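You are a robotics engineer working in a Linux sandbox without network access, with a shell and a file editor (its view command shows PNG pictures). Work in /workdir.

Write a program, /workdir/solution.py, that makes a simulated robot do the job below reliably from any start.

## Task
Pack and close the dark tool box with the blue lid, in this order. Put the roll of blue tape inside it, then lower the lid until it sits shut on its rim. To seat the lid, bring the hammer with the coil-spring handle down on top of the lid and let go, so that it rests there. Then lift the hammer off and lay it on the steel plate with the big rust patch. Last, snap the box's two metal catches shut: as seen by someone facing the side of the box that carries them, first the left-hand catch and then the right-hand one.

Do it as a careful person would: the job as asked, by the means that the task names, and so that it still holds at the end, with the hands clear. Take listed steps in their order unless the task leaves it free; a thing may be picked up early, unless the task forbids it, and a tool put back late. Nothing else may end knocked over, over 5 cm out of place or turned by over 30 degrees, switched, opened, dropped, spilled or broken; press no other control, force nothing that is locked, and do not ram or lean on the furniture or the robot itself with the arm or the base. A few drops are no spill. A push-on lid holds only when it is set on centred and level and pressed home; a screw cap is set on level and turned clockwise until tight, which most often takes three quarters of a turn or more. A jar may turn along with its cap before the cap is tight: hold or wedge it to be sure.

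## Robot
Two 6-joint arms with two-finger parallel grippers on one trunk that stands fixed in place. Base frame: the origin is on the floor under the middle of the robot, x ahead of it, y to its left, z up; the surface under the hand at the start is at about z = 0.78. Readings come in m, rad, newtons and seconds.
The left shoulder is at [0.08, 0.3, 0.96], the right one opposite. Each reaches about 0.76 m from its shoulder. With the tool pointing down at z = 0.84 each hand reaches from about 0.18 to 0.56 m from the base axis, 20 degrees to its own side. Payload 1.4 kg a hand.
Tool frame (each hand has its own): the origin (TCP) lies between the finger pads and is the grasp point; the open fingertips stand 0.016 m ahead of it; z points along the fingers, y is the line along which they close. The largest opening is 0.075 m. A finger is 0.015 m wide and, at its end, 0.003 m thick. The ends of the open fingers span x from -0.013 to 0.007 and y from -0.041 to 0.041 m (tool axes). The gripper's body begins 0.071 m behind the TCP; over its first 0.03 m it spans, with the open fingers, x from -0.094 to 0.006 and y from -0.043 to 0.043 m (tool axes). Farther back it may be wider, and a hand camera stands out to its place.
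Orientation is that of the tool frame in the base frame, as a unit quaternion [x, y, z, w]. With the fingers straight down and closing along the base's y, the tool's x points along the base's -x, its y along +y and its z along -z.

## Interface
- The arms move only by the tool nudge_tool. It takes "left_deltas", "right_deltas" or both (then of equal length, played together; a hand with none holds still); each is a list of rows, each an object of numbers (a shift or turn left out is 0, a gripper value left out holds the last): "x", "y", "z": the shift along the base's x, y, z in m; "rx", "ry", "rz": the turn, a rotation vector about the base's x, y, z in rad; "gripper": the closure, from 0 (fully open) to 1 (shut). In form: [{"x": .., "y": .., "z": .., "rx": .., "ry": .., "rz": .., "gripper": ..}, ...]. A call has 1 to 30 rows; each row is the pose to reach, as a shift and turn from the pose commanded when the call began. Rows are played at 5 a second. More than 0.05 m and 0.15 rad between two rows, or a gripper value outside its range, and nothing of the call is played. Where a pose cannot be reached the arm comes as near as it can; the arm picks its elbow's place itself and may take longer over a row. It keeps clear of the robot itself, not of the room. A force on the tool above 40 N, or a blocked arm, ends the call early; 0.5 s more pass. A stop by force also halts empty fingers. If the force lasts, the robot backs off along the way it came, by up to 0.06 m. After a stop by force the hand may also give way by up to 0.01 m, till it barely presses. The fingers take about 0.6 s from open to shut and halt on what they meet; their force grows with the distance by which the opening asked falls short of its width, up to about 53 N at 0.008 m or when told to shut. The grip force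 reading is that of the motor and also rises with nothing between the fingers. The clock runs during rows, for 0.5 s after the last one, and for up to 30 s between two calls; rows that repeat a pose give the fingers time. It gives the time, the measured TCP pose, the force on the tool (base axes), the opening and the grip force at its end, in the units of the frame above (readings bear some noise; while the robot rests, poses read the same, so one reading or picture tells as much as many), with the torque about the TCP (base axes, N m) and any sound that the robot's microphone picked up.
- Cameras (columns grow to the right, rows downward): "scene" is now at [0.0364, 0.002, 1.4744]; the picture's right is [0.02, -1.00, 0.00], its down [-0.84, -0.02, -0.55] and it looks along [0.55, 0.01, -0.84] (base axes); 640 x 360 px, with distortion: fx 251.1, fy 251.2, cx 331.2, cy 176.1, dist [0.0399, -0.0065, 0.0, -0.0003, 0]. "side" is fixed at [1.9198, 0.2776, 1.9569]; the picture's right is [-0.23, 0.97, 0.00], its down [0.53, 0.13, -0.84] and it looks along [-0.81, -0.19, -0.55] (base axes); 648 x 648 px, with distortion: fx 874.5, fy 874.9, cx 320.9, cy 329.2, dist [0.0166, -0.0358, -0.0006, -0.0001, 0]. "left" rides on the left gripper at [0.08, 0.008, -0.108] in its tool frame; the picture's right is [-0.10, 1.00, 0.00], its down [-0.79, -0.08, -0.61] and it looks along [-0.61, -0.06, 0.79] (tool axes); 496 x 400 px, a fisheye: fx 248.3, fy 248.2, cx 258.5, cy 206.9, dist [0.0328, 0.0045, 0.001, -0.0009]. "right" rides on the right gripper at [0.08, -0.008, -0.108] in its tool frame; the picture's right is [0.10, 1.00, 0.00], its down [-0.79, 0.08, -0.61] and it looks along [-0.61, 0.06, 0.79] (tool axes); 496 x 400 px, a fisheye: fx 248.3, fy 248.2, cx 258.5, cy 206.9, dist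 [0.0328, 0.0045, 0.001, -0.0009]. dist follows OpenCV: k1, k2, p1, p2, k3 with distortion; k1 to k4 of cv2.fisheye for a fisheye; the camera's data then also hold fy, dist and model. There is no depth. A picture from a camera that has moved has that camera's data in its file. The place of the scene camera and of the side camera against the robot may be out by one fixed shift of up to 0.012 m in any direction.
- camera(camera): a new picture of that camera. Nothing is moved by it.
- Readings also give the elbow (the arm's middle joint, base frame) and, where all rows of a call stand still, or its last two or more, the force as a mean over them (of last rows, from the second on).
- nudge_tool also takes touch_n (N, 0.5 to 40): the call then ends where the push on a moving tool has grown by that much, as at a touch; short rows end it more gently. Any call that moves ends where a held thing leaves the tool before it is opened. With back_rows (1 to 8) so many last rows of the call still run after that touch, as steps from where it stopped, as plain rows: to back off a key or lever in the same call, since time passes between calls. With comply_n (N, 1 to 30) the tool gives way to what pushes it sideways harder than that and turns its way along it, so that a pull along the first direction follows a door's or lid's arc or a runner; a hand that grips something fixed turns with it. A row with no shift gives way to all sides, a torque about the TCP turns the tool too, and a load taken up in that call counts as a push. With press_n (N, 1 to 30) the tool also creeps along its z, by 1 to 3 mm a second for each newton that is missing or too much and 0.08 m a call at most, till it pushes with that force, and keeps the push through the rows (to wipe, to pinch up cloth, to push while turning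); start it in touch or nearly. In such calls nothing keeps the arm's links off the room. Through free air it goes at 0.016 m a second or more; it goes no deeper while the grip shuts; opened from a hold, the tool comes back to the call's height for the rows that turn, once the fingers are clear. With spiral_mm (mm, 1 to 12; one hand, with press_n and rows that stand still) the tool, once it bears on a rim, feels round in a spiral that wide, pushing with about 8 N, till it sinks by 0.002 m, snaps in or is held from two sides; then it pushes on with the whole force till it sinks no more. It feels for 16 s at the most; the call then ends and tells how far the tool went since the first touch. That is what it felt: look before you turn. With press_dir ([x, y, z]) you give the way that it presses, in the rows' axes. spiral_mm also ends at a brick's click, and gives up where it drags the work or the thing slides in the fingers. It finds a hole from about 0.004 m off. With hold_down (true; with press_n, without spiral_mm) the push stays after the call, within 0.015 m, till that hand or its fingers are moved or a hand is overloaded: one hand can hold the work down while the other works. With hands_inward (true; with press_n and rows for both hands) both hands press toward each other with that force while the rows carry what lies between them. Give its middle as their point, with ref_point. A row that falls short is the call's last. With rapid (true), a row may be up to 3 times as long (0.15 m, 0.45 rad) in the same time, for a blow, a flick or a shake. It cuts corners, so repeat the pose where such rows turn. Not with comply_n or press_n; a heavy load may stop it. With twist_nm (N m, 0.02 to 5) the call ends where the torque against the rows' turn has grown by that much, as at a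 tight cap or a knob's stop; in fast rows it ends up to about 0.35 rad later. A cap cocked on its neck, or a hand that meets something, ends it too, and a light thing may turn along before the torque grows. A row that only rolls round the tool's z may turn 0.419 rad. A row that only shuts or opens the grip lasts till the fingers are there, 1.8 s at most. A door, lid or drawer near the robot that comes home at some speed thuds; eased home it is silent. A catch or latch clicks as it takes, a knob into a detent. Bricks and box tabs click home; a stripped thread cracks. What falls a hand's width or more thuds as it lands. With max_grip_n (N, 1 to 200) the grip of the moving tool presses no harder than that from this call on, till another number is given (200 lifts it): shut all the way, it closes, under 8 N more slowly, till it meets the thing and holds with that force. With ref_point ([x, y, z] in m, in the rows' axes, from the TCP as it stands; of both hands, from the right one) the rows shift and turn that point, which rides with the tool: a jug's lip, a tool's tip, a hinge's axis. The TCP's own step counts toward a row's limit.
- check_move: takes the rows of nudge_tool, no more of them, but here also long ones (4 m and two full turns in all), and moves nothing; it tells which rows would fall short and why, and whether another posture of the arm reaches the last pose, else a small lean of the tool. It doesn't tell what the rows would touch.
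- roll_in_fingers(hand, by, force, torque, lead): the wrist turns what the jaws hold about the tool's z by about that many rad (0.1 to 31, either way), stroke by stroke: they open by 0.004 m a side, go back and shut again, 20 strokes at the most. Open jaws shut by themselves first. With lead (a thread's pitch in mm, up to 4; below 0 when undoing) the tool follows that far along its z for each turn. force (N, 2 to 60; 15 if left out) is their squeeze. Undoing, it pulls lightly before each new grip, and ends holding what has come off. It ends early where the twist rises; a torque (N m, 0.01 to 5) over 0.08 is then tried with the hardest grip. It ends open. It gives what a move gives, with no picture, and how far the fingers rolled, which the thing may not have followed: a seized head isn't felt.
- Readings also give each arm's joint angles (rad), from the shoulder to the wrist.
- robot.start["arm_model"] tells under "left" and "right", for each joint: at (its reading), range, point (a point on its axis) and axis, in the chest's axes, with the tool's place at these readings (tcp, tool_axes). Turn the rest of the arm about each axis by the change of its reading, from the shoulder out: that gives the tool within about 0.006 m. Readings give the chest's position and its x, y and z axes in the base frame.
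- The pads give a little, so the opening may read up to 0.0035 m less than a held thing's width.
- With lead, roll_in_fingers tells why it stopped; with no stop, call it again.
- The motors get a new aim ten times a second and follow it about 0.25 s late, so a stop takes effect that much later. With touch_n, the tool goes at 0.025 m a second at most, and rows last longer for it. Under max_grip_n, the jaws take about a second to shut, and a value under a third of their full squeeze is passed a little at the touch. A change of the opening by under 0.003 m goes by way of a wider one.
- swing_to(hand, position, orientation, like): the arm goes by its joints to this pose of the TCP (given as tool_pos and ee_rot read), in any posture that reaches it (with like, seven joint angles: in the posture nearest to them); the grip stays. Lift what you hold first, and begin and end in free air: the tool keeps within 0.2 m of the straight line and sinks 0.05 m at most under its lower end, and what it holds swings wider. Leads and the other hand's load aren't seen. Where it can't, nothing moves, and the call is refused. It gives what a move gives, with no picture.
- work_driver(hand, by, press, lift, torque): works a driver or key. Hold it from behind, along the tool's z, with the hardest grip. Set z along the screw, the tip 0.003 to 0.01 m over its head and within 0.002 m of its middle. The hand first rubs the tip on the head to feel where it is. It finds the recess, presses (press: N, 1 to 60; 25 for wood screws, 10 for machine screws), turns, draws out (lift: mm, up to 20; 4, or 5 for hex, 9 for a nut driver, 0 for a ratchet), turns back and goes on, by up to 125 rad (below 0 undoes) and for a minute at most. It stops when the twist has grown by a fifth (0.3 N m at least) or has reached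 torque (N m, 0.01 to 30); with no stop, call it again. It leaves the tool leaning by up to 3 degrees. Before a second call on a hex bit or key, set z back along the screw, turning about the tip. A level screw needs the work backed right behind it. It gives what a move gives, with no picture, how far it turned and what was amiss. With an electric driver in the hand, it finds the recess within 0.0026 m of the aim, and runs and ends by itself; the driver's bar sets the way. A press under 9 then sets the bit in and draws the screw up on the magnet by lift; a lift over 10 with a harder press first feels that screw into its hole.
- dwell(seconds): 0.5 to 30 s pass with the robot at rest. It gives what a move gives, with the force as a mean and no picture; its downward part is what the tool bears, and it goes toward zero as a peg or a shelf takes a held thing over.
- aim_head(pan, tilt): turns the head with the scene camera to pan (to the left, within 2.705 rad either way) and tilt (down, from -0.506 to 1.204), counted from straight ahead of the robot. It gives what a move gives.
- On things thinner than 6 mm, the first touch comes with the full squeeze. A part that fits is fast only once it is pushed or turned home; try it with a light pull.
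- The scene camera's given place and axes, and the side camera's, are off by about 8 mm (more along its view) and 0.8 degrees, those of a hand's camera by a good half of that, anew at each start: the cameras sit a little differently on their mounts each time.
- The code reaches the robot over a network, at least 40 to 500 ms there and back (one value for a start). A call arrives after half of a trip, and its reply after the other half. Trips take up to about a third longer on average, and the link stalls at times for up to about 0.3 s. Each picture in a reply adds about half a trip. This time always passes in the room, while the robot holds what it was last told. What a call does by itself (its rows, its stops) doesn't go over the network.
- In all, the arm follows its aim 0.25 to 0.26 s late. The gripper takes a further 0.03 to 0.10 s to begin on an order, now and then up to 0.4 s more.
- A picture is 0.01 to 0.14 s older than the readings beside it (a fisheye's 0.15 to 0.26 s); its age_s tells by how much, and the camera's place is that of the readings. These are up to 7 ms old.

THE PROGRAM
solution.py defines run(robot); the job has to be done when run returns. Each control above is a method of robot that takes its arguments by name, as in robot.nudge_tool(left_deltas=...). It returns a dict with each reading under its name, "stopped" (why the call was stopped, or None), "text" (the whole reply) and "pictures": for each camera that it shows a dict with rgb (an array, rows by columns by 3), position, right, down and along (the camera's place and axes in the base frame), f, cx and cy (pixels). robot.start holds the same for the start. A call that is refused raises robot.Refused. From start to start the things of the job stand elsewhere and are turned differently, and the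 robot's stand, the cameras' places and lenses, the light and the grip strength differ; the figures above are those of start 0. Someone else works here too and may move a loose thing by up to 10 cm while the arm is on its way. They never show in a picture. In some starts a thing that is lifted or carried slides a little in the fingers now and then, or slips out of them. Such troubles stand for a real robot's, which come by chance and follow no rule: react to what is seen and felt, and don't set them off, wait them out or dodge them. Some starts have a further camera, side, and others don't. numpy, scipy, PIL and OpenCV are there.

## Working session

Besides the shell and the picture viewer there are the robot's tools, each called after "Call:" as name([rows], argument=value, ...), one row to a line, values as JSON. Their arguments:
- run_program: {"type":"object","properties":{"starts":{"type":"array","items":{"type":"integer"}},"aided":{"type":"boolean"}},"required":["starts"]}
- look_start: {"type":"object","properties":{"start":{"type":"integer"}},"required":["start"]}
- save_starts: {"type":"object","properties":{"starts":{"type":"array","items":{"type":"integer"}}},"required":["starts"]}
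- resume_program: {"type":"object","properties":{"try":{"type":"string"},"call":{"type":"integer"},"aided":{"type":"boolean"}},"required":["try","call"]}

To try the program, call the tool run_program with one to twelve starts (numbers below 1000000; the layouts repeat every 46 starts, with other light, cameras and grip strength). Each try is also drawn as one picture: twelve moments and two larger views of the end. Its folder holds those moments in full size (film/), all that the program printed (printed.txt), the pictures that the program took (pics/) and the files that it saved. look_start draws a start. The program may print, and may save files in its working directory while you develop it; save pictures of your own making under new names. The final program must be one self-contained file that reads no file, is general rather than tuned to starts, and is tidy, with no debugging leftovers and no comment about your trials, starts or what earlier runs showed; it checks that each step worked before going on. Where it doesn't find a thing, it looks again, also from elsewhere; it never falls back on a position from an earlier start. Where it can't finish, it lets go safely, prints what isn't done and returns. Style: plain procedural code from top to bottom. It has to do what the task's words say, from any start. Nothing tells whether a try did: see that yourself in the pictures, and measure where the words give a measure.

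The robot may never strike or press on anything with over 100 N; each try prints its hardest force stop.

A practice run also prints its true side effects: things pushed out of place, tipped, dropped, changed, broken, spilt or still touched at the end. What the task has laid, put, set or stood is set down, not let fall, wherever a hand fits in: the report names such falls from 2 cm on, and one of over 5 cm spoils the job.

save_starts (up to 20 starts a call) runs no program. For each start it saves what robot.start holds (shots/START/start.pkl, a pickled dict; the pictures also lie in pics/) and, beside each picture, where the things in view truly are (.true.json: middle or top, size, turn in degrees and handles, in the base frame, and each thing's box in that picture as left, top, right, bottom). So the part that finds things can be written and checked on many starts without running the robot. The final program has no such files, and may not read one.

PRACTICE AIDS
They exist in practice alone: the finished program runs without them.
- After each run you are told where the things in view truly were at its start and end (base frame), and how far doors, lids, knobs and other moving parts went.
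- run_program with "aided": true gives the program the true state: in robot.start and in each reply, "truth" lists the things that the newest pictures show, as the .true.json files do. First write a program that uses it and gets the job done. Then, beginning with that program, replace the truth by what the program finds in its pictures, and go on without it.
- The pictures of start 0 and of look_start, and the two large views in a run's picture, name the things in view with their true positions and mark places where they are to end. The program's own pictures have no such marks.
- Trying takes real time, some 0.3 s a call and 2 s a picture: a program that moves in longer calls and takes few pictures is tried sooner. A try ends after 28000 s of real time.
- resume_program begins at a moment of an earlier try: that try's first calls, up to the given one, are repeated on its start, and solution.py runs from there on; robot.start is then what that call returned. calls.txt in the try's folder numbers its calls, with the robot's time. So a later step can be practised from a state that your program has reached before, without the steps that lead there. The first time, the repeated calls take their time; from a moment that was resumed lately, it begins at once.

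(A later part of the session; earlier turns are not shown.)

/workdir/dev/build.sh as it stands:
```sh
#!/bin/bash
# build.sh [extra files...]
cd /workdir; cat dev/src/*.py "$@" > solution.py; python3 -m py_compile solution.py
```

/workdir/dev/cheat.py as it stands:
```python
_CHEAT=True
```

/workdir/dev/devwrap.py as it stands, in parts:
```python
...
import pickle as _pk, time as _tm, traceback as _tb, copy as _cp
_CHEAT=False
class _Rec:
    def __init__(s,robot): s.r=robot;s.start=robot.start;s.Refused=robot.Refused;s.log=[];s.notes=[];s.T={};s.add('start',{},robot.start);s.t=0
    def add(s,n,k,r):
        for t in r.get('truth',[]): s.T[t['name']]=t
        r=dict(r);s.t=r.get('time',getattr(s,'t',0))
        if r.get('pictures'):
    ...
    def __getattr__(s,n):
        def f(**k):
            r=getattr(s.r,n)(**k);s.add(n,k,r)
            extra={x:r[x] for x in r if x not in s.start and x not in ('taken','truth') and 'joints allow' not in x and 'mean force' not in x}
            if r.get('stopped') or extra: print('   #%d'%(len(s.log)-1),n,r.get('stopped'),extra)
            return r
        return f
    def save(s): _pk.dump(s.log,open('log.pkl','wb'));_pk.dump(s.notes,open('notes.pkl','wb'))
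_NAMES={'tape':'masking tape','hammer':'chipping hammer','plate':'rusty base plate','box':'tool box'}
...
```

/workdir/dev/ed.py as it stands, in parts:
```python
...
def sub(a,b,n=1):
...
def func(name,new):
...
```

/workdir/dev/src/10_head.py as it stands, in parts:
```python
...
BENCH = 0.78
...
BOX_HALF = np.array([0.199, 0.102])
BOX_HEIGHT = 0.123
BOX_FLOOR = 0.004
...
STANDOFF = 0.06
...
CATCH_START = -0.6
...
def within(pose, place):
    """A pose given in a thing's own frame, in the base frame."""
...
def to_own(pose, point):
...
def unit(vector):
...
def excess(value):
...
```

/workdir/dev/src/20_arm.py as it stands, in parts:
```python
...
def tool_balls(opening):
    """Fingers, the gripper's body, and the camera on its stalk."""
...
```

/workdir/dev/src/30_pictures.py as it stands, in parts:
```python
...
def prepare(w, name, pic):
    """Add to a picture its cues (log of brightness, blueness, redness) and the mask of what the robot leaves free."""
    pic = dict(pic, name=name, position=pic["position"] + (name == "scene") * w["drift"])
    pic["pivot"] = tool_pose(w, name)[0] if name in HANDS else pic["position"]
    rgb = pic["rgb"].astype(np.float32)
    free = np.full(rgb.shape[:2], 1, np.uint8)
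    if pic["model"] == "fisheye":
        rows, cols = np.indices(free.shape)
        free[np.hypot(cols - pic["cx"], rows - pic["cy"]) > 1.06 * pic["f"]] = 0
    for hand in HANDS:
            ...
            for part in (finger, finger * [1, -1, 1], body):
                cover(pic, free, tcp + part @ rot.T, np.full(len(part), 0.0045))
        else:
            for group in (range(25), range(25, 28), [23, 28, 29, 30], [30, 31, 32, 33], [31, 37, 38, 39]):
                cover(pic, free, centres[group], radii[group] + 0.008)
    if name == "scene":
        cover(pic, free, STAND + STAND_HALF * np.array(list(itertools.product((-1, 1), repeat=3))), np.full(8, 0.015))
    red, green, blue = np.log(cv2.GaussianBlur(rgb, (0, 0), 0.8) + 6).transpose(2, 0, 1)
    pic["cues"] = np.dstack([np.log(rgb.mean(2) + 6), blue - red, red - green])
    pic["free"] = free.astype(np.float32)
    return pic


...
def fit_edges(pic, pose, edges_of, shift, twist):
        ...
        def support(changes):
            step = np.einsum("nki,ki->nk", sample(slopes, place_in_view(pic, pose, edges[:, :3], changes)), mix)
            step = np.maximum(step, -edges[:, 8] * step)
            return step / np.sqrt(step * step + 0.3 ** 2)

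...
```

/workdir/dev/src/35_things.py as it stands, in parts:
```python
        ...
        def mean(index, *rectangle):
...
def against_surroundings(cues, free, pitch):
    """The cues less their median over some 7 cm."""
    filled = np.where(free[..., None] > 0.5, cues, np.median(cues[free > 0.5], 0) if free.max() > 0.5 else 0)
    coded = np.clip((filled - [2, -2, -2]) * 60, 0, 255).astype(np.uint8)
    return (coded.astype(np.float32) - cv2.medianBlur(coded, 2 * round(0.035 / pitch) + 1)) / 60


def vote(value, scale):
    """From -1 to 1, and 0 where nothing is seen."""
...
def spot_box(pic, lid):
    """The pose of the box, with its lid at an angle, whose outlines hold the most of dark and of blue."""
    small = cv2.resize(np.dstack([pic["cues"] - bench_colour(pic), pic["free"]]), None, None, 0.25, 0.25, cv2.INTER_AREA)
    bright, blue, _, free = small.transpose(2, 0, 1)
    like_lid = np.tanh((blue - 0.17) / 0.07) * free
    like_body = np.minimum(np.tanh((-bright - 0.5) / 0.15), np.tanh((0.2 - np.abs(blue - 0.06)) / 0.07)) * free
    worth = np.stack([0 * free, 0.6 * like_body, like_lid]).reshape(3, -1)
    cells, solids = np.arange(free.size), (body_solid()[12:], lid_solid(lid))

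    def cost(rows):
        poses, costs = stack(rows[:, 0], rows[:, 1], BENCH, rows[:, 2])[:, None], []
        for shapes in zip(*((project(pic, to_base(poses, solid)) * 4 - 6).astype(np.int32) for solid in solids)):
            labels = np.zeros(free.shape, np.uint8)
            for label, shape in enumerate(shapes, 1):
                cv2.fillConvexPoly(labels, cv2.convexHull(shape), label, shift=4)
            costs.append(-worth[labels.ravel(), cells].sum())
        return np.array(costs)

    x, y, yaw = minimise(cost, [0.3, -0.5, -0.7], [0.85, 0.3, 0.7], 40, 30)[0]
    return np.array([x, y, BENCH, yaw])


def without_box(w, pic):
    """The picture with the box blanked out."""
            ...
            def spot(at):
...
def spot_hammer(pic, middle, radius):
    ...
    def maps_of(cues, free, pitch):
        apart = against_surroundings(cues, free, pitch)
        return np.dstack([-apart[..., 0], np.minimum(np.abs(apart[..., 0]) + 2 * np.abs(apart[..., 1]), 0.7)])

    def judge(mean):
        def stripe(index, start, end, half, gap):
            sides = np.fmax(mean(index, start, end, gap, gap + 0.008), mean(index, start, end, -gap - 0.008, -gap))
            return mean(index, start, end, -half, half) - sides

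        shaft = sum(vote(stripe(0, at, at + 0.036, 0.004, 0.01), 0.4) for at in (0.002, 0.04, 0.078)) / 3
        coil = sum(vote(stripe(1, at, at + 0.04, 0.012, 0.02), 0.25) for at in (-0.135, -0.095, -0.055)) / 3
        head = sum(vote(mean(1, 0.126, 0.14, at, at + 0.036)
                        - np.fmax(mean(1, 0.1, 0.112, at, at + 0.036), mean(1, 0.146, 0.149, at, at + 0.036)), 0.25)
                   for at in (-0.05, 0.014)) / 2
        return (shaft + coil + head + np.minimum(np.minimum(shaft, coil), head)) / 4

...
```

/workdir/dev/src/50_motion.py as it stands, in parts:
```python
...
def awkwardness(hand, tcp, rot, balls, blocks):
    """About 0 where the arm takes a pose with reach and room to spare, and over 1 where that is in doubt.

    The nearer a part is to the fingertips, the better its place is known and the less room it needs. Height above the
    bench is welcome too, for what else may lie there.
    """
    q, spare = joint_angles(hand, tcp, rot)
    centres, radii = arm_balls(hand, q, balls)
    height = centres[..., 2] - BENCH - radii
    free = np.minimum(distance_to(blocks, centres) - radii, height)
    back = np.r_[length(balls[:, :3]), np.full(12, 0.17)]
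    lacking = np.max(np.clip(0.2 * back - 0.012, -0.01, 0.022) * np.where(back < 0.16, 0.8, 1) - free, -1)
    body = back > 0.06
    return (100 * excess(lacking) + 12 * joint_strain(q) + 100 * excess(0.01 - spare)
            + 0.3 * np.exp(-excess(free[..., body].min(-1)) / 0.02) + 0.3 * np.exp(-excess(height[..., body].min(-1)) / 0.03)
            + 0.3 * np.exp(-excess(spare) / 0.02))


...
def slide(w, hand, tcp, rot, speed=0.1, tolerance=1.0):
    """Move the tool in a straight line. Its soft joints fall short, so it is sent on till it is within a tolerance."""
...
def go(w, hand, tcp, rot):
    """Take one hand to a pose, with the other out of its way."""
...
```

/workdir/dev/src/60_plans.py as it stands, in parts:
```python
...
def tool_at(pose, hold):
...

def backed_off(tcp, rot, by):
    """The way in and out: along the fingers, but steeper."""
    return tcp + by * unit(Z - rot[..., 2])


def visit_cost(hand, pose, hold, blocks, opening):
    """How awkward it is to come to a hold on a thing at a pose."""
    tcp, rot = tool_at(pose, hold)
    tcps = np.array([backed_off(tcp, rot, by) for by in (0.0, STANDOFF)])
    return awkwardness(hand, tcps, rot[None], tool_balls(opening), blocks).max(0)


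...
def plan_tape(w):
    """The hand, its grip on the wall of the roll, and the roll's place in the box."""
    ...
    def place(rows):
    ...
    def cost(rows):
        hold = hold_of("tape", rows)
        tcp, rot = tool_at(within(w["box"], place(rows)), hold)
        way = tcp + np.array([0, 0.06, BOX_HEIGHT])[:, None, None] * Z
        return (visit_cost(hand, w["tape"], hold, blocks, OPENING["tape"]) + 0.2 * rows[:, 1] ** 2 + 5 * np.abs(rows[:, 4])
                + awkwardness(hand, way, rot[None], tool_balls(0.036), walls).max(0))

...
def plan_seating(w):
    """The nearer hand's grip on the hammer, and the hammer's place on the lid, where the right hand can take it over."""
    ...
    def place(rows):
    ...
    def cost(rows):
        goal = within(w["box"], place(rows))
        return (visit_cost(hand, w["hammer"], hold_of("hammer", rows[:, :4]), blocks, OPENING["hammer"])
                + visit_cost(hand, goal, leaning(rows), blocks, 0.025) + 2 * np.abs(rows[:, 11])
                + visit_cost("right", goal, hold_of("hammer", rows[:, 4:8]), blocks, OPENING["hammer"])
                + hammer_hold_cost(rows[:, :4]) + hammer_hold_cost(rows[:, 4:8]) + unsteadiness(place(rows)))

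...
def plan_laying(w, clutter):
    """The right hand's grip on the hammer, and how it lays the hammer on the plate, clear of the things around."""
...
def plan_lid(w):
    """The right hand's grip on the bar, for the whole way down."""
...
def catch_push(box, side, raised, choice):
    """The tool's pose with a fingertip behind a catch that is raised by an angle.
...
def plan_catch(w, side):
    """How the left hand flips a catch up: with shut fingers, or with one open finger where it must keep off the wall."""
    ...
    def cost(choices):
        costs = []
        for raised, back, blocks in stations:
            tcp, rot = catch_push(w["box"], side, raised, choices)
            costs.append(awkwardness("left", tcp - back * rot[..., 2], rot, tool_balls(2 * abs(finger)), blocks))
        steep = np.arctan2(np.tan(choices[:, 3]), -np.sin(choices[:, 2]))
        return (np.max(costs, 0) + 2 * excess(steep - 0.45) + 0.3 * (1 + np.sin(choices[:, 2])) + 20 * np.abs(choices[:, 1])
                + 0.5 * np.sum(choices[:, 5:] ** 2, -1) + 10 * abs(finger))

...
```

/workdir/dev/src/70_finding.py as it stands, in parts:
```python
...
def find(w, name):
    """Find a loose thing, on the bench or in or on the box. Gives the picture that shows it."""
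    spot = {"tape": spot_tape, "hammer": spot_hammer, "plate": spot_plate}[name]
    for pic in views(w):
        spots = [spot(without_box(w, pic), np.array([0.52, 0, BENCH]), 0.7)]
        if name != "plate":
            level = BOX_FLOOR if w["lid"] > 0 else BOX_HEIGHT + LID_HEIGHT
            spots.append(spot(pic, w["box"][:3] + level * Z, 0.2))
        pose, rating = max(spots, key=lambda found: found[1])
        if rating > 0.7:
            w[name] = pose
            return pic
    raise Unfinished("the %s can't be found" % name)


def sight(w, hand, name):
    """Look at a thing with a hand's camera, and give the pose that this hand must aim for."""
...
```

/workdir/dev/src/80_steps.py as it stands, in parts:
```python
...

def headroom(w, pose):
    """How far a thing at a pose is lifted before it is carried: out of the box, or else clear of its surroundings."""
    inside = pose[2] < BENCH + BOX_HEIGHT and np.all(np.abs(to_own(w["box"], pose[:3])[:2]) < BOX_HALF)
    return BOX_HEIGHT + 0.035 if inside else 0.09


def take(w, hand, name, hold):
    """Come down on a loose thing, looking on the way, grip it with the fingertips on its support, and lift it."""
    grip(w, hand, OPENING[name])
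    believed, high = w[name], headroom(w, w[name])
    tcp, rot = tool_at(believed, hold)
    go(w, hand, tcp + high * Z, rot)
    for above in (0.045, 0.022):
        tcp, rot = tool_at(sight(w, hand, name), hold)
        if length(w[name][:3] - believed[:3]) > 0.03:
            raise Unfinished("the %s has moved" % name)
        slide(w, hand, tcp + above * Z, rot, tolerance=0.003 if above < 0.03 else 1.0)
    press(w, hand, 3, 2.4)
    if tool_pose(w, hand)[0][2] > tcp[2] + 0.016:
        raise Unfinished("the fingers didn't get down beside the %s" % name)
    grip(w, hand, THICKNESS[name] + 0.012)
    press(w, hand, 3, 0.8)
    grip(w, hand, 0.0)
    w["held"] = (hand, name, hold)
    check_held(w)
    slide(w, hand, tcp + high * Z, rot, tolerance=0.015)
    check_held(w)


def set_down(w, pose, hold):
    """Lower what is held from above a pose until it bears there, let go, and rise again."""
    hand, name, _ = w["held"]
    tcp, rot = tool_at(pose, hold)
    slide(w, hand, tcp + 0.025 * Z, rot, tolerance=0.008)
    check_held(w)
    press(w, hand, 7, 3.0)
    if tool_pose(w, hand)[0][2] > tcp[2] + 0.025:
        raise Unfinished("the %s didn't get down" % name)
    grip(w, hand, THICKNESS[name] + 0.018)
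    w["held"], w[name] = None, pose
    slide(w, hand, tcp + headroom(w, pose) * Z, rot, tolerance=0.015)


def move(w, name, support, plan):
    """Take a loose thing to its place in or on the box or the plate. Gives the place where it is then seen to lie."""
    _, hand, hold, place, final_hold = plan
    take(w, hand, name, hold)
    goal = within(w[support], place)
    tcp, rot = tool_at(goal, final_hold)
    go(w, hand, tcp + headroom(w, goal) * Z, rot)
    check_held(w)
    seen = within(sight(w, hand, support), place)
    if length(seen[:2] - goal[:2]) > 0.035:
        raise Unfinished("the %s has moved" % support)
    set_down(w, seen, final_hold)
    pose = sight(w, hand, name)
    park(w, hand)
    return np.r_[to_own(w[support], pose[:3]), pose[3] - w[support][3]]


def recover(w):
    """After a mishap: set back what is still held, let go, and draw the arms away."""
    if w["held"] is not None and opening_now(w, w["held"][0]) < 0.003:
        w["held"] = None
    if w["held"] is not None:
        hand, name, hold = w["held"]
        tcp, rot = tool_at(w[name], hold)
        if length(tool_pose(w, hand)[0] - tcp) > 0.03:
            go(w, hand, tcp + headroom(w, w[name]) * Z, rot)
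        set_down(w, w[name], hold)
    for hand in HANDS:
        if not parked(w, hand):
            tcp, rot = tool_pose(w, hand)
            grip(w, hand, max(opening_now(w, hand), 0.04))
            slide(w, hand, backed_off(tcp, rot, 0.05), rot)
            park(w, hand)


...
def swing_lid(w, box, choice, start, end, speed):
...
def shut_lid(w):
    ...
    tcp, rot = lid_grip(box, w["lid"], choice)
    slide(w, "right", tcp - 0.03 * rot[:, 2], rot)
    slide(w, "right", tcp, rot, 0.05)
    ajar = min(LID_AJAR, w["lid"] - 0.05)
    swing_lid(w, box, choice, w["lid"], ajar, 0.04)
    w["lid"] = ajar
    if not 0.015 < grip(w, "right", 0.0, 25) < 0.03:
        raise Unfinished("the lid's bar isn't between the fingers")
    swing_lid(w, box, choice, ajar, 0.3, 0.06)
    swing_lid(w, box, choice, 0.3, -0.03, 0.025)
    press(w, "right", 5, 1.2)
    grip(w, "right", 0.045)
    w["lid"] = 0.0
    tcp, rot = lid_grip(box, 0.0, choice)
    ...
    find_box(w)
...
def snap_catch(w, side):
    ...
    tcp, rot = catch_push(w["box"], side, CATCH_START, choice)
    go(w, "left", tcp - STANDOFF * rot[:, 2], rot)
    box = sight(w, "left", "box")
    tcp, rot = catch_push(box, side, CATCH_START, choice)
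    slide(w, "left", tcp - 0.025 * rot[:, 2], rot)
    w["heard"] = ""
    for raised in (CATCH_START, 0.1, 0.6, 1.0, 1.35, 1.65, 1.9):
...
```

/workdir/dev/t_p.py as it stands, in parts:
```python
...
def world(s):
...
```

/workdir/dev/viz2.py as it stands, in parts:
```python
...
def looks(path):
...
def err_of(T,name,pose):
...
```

View /workdir/dev/m0.png

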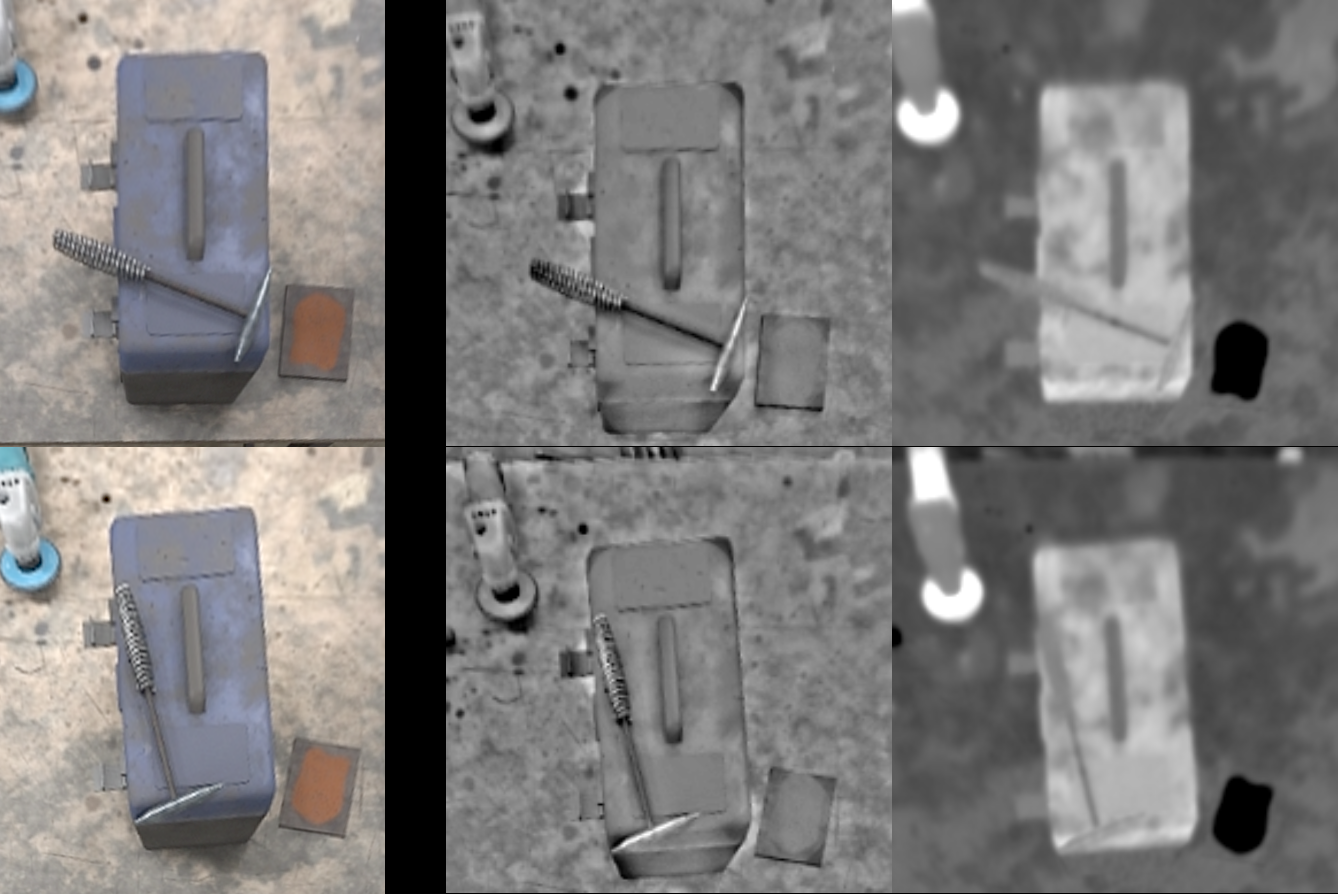

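```bash
cd /workdir && python3 - <<'E'
exec(open('/workdir/dev/ed.py').read())
sub('"""Add to a picture its cues (log of brightness, blueness, redness) and the mask of what the robot leaves free."""','"""Add to a picture its cues (brightness, blueness, redness, roughness) and the mask of what the robot leaves free."""')
sub('''    pic["cues"] = np.dstack([np.log(rgb.mean(2) + 6), blue - red, red - green])
''','''    bright = np.log(rgb.mean(2) + 6)
    rough = cv2.GaussianBlur(np.abs(bright - cv2.medianBlur(bright, 5)), (0, 0), 1.2)
    pic["cues"] = np.dstack([bright, blue - red, red - green, rough])
''')
sub('(filled - [2, -2, -2]) * 60','(filled - [2, -2, -2, 0]) * 60')
sub('bright, blue, _, free = small','bright, blue, _, _, free = small')
sub('''        return np.dstack([-apart[..., 0], np.minimum(np.abs(apart[..., 0]) + 2 * np.abs(apart[..., 1]), 0.7)])
''','''        on_blue = cues[..., 1] - apart[..., 1] > 0.1
        odd = np.minimum(np.abs(apart[..., 0]) + 2 * np.abs(apart[..., 1]), 0.7)
        return np.dstack([-apart[..., 0] - 2.5 * apart[..., 1] * on_blue, odd, 3 * cues[..., 3]])
''')
sub('''        coil = sum(vote(stripe(1, at, at + 0.04, 0.012, 0.02), 0.25) for at in (-0.135, -0.095, -0.055)) / 3
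''','''        coil = sum(vote(np.maximum(*(stripe(index, at, at + 0.04, 0.012, 0.02) for index in (1, 2))), 0.25)
                   for at in (-0.135, -0.095, -0.055)) / 3
''')
sub('''            step = np.maximum(step, -edges[:, 8] * step)
''','''            step = np.maximum(step, -edges[:, 8] * step)
''')
E
cat > dev/t_sp.py <<'E'
import sys; sys.path.insert(0,'/workdir/dev')
from viz2 import *
name=sys.argv[1];spot={'hammer':spot_hammer,'tape':spot_tape,'plate':spot_plate}[name]
for path in sys.argv[2:]:
    for i,d,w,p,T in looks(path):
        if d and d[0]=='find' and d[1]==name:
            pic=prepare(w,p['name'],p)
            a=spot(without_box(w,pic),np.array([0.52,0,BENCH]),0.7);b=spot(pic,w['box'][:3]+(BOX_FLOOR if w['lid']>0 else 0.177)*Z,0.2)
            print(path,i,p['name'],'bench %.2f'%a[1],err_of(T,name,a[0]),'box %.2f'%b[1],err_of(T,name,b[0]),flush=True)
E
python3 dev/t_sp.py hammer runs/010_start20 runs/010_start6
```

```text
runs/010_start20 47 scene bench 1.00 [-5 -6  0 -2] box 0.46 [   3 -330  177 -170]
runs/010_start20 69 scene bench 0.70 [-196  564 -177    3] box 0.74 [ 5  0  0 -1]
runs/010_start20 71 scene bench 0.68 [-157  334 -177 -161] box 0.78 [ 5  0  0 -1]
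runs/010_start6 47 scene bench 1.00 [-5  6  0  2] box 0.53 [ -56 -352  177    2]
runs/010_start6 71 scene bench 0.69 [ 292  500 -177 -102] box 0.93 [6 5 0 2]
runs/010_start6 73 scene bench 0.62 [ 292  497 -177 -102] box 0.88 [3 8 0 2]
runs/010_start6 75 scene bench 0.59 [ 292  500 -177 -102] box 0.89 [ 5 11  0  2]
runs/010_start6 77 left bench 0.62 [ 277  526 -177 -106] box 0.65 [ 66 115   0 -30]
runs/010_start6 79 left bench 0.53 [  62  576 -177  -98] box 0.40 [  0 102   0 102]
runs/010_start6 81 left bench 0.58 [ 204  488 -177  -98] box 0.61 [ 89  51   0 -78]
runs/010_start6 84 right bench 0.78 [ 312  404 -177   74] box 0.63 [ 39 -56   0 -14]
```

```bash
cd /workdir && python3 - <<'E'
exec(open('/workdir/dev/ed.py').read())
func('headroom','')
func('visit_cost','''def headroom(w, pose):
    """How far a thing at a pose is lifted before it is carried: out of the box, off its lid, or off the bench."""
    at_box = np.all(np.abs(to_own(w["box"], pose[..., :3])[..., :2]) < BOX_HALF, -1)
    return np.where(pose[..., 2] > BENCH + BOX_HEIGHT, 0.065, np.where(at_box, BOX_HEIGHT + 0.03, 0.085))[..., None] * Z


def visit_cost(w, hand, pose, hold, blocks, opening):
    """How awkward it is to come down to a hold on a thing at a pose."""
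    tcp, rot = tool_at(pose, hold)
    tcps = np.array([tcp + share * headroom(w, pose) for share in (0.0, 0.45, 1.0)])
    return awkwardness(hand, tcps, rot[None], tool_balls(opening), blocks).max(0)
''')
sub('visit_cost(hand, w[','visit_cost(w, hand, w[',0);sub('visit_cost(hand, goal','visit_cost(w, hand, goal',0);sub('visit_cost("right"','visit_cost(w, "right"',0)
sub('''        tcp, rot = tool_at(within(w["box"], place(rows)), hold)
        way = tcp + np.array([0, 0.06, BOX_HEIGHT])[:, None, None] * Z
''','')
sub('''                + awkwardness(hand, way, rot[None], tool_balls(0.036), walls).max(0))''','''                + visit_cost(w, hand, within(w["box"], place(rows)), hold, walls, 0.036))''')
sub('100 * excess(0.01 - spare)','100 * excess(0.012 - spare)')
sub('tcp + high * Z','tcp + high',0);sub('headroom(w, pose) * Z','headroom(w, pose)');sub('headroom(w, goal) * Z','headroom(w, goal)');sub('headroom(w, w[name]) * Z','headroom(w, w[name])')
func('backed_off','''def backed_off(tcp, rot, by):
    """The way out: along the fingers, but steeper."""
    return tcp + by * unit(Z - rot[..., 2])


def level_with(tcp, rot, by):
    """A point behind the tool at the same height."""
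    return tcp - by * unit(rot[..., 2] * [1, 1, 0])
''')
sub('awkwardness("left", tcp - back * rot[..., 2], rot,','awkwardness("left", level_with(tcp, rot, back), rot,')
sub('''    go(w, "left", tcp - STANDOFF * rot[:, 2], rot)
    box = sight(w, "left", "box")
    tcp, rot = catch_push(box, side, CATCH_START, choice)
    slide(w, "left", tcp - 0.025 * rot[:, 2], rot)
''','''    go(w, "left", level_with(tcp, rot, STANDOFF), rot)
    box = sight(w, "left", "box")
    tcp, rot = catch_push(box, side, CATCH_START, choice)
    slide(w, "left", level_with(tcp, rot, 0.045), rot, tolerance=0.004)
''')
sub('''    swing_lid(w, box, choice, ajar, 0.3, 0.06)
    swing_lid(w, box, choice, 0.3, -0.03, 0.025)
''','''    for start, end, speed in ((ajar, 0.4, 0.06), (0.4, 0.2, 0.025), (0.2, -0.03, 0.008)):
        swing_lid(w, box, choice, start, end, speed)
''')
sub('''            spots.append(spot(pic, w["box"][:3] + level * Z, 0.2))
        pose, rating = max(spots, key=lambda found: found[1])
        if rating > 0.7:''','''            spots.append(spot(pic, w["box"][:3] + level * Z, 0.2))
        if w[name] is not None:
            pose, rating = spot(pic, w[name][:3], 0.03)
            spots.append((pose, rating + 0.2))
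        pose, rating = max(spots, key=lambda found: found[1])
        if rating > 0.8:''')
E
sed -i 's/(20 if fn==.sight. else 45)/(35 if fn=="sight" else 45)/' dev/devwrap.py
cat > dev/t_all.py <<'E'
import sys; sys.path.insert(0,'/workdir/dev')
from t_p import *
for s in eval(sys.argv[1]):
    w,T=world(s);a=plan_tape(w);w['tape']=None;l=plan_lid(w);w['lid']=0;b=plan_seating(w);w['hammer']=within(w['box'],b[3]);c=plan_laying(w,lambda p:0*p[...,0])
    w['hammer']=None;d=plan_catch(w,'left');w['open catches']=['right'];e=plan_catch(w,'right')
    print(s,'tape %.2f'%a[0],a[1][0],'lid %.2f seat %.2f lay %.2f catch %.2f %.2f'%(l[1],b[0],c[0],d[1],e[1]),d[0][:5],flush=True)
E
cat > dev/par.sh <<'E'
#!/bin/bash
export OMP_NUM_THREADS=1 OPENBLAS_NUM_THREADS=1
python3 $1 "range(0,46,2)" > /tmp/a.txt 2>&1 &
python3 $1 "range(1,46,2)" > /tmp/b.txt 2>&1; wait; sort -s -n /tmp/a.txt /tmp/b.txt
E
chmod +x dev/par.sh; dev/build.sh dev/devwrap.py dev/cheat.py; dev/par.sh dev/t_all.py
```

```text
0 tape 0.45 r lid 0.15 seat 0.96 lay 0.23 catch 0.16 0.13 [ 0.   -0.   -1.2   0.26  1.57]
1 tape 0.37 r lid 0.16 seat 0.49 lay 0.31 catch 0.16 0.13 [ 0.   -0.   -1.15  0.27  1.57]
2 tape 1.09 r lid 0.35 seat 1.27 lay 0.26 catch 1.55 0.14 [ 0.   -0.01 -0.76  0.11  1.47]
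3 tape 1.45 r lid 0.18 seat 0.63 lay 0.35 catch 0.16 0.13 [ 0.    0.   -1.2   0.29  1.57]
4 tape 0.29 r lid 0.20 seat 0.54 lay 0.12 catch 0.15 0.13 [ 0.   -0.   -1.3   0.26  1.57]
5 tape 0.33 r lid 0.13 seat 0.63 lay 0.17 catch 0.19 0.13 [ 0.   -0.   -1.03  0.27  1.57]
6 tape 0.37 r lid 0.13 seat 0.30 lay 0.17 catch 0.13 0.13 [ 0.   -0.   -1.24  0.32 -1.57]
7 tape 0.51 r lid 0.16 seat 0.52 lay 0.36 catch 0.18 0.13 [ 0.    0.   -1.03  0.27  1.57]
8 tape 0.49 l lid 0.21 seat 0.79 lay 0.22 catch 0.17 0.13 [ 0.    0.   -1.07  0.27  1.56]
9 tape 0.36 r lid 0.17 seat 0.82 lay 0.24 catch 0.18 0.13 [ 0.    0.   -1.07  0.29  1.57]
10 tape 0.32 r lid 0.17 seat 0.48 lay 0.13 catch 0.16 0.13 [ 0.   -0.   -1.26  0.24  1.57]
11 tape 0.40 r lid 0.12 seat 0.59 lay 0.14 catch 0.15 0.13 [ 0.   -0.   -1.11  0.3  -1.57]
12 tape 0.44 r lid 0.14 seat 0.84 lay 0.11 catch 0.16 0.13 [ 0.   -0.   -1.13  0.28  1.57]
13 tape 0.46 r lid 0.21 seat 0.78 lay 0.39 catch 0.21 0.13 [ 0.   -0.   -0.98  0.25  1.57]
14 tape 0.37 r lid 0.12 seat 0.36 lay 0.36 catch 0.16 0.13 [ 0.    0.   -1.11  0.3  -1.57]
15 tape 0.41 r lid 0.18 seat 0.55 lay 0.34 catch 0.16 0.13 [ 0.    0.   -1.14  0.28  1.57]
16 tape 0.27 r lid 1.19 seat 1.06 lay 0.73 catch 0.16 0.13 [ 0.    0.   -1.37  0.28  1.57]
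17 tape 0.30 r lid 0.15 seat 0.69 lay 0.14 catch 0.20 0.13 [ 0.   -0.   -0.98  0.26  1.57]
18 tape 0.28 r lid 0.25 seat 1.23 lay 0.10 catch 0.16 0.13 [ 0.   -0.   -1.32  0.28  1.57]
19 tape 1.82 r lid 1.63 seat 1.53 lay 0.58 catch 0.20 0.13 [ 0.   -0.   -1.    0.26  1.57]
20 tape 0.38 r lid 0.13 seat 0.64 lay 0.18 catch 0.16 0.13 [ 0.    0.   -1.18  0.25  1.55]
21 tape 0.28 r lid 0.51 seat 0.71 lay 0.34 catch 0.14 0.13 [ 0.    0.   -1.23  0.32 -1.57]
22 tape 0.42 l lid 0.12 seat 0.26 lay 0.15 catch 0.13 0.13 [ 0.    0.   -1.25  0.32 -1.57]
23 tape 0.42 l lid 0.15 seat 0.35 lay 0.27 catch 0.16 0.13 [ 0.   -0.   -1.11  0.3  -1.57]
24 tape 0.30 r lid 0.17 seat 0.59 lay 0.13 catch 0.16 0.13 [ 0.    0.   -1.24  0.29  1.57]
25 tape 0.41 l lid 0.15 seat 0.47 lay 0.17 catch 0.17 0.13 [ 0.   -0.   -1.05  0.26  1.52]
26 tape 0.35 r lid 0.15 seat 0.86 lay 0.14 catch 0.17 0.13 [ 0.    0.   -1.12  0.29  1.57]
27 tape 0.35 r lid 0.13 seat 0.32 lay 0.16 catch 0.14 0.13 [ 0.    0.   -1.17  0.31 -1.57]
28 tape 0.38 r lid 0.16 seat 0.52 lay 0.21 catch 0.14 0.13 [ 0.    0.   -1.19  0.31 -1.57]
29 tape 0.80 l lid 1.20 seat 1.25 lay 0.84 catch 3.53 0.21 [-0.04 -0.01 -0.34  0.07  0.9 ]
30 tape 0.74 r lid 0.27 seat 0.94 lay 0.25 catch 0.30 0.13 [ 0.   -0.   -0.94  0.16  1.36]
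31 tape 0.79 l lid 0.47 seat 0.81 lay 0.38 catch 0.33 0.14 [ 0.    0.   -0.91  0.15  1.38]
32 tape 0.59 l lid 0.13 seat 0.70 lay 0.41 catch 0.16 0.13 [ 0.   -0.   -1.09  0.29 -1.57]
33 tape 0.45 r lid 0.32 seat 0.87 lay 0.28 catch 0.16 0.13 [ 0.   -0.   -1.34  0.28  1.57]
34 tape 0.35 r lid 0.17 seat 1.11 lay 0.41 catch 0.17 0.13 [ 0.   -0.   -1.12  0.3   1.57]
35 tape 0.36 r lid 0.48 seat 0.78 lay 0.10 catch 0.13 0.13 [ 0.   -0.   -1.33  0.35 -1.57]
36 tape 0.42 r lid 0.46 seat 1.72 lay 0.19 catch 0.19 0.13 [ 0.   -0.   -1.08  0.27  1.57]
37 tape 0.33 r lid 0.15 seat 0.63 lay 0.22 catch 0.16 0.13 [ 0.    0.   -1.21  0.29  1.57]
38 tape 0.39 l lid 0.33 seat 0.80 lay 0.31 catch 0.17 0.13 [ 0.   -0.   -1.11  0.23  1.49]
39 tape 0.31 r lid 0.14 seat 0.48 lay 0.24 catch 0.16 0.13 [ 0.    0.   -1.22  0.26  1.56]
40 tape 0.45 r lid 1.41 seat 3.35 lay 0.17 catch 0.19 0.13 [ 0.    0.   -1.12  0.26  1.57]
41 tape 0.40 r lid 0.16 seat 0.87 lay 0.16 catch 0.17 0.13 [ 0.    0.   -1.11  0.3   1.57]
42 tape 0.36 r lid 0.13 seat 0.59 lay 0.12 catch 0.16 0.13 [ 0.    0.   -1.11  0.3  -1.57]
43 tape 0.61 r lid 0.35 seat 1.63 lay 0.28 catch 0.63 0.13 [ 0.   -0.01 -0.83  0.13  1.43]
44 tape 0.38 r lid 0.13 seat 0.71 lay 0.20 catch 0.16 0.13 [ 0.    0.   -1.16  0.27  1.57]
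45 tape 0.31 l lid 0.26 seat 0.35 lay 0.24 catch 0.16 0.13 [ 0.   -0.   -1.07  0.29 -1.57]
```

```bash
cd /workdir && python3 - <<'E'
s=open('dev/devwrap.py').read()
s=s.replace("_CHEAT=False\n","""_CHEAT=False
_print=print;_lines=[]
def print(*a):
    t=' '.join(str(x) for x in a);_lines.append(t)
    if t.startswith(('Trouble','Not done','Traceback')): _print(t[:170] if t[0]!='T' or t[2]=='o' else t)
""").replace("def save(s): ","def save(s): open('dev.txt','w').write('\\n'.join(_lines)+'\\n');")
s=s.replace("""            if r.get('stopped') or extra: print('   #%d'%(len(s.log)-1),n,r.get('stopped'),extra)""","""            if r.get('stopped') or extra: print('   #%d'%(len(s.log)-1),(r.get('stopped') or '')[:90],*[str(v)[:110] for v in extra.values()])""")
open('dev/devwrap.py','w').write(s)
E
dev/build.sh dev/devwrap.py dev/cheat.py
```

```text
(no output)
```

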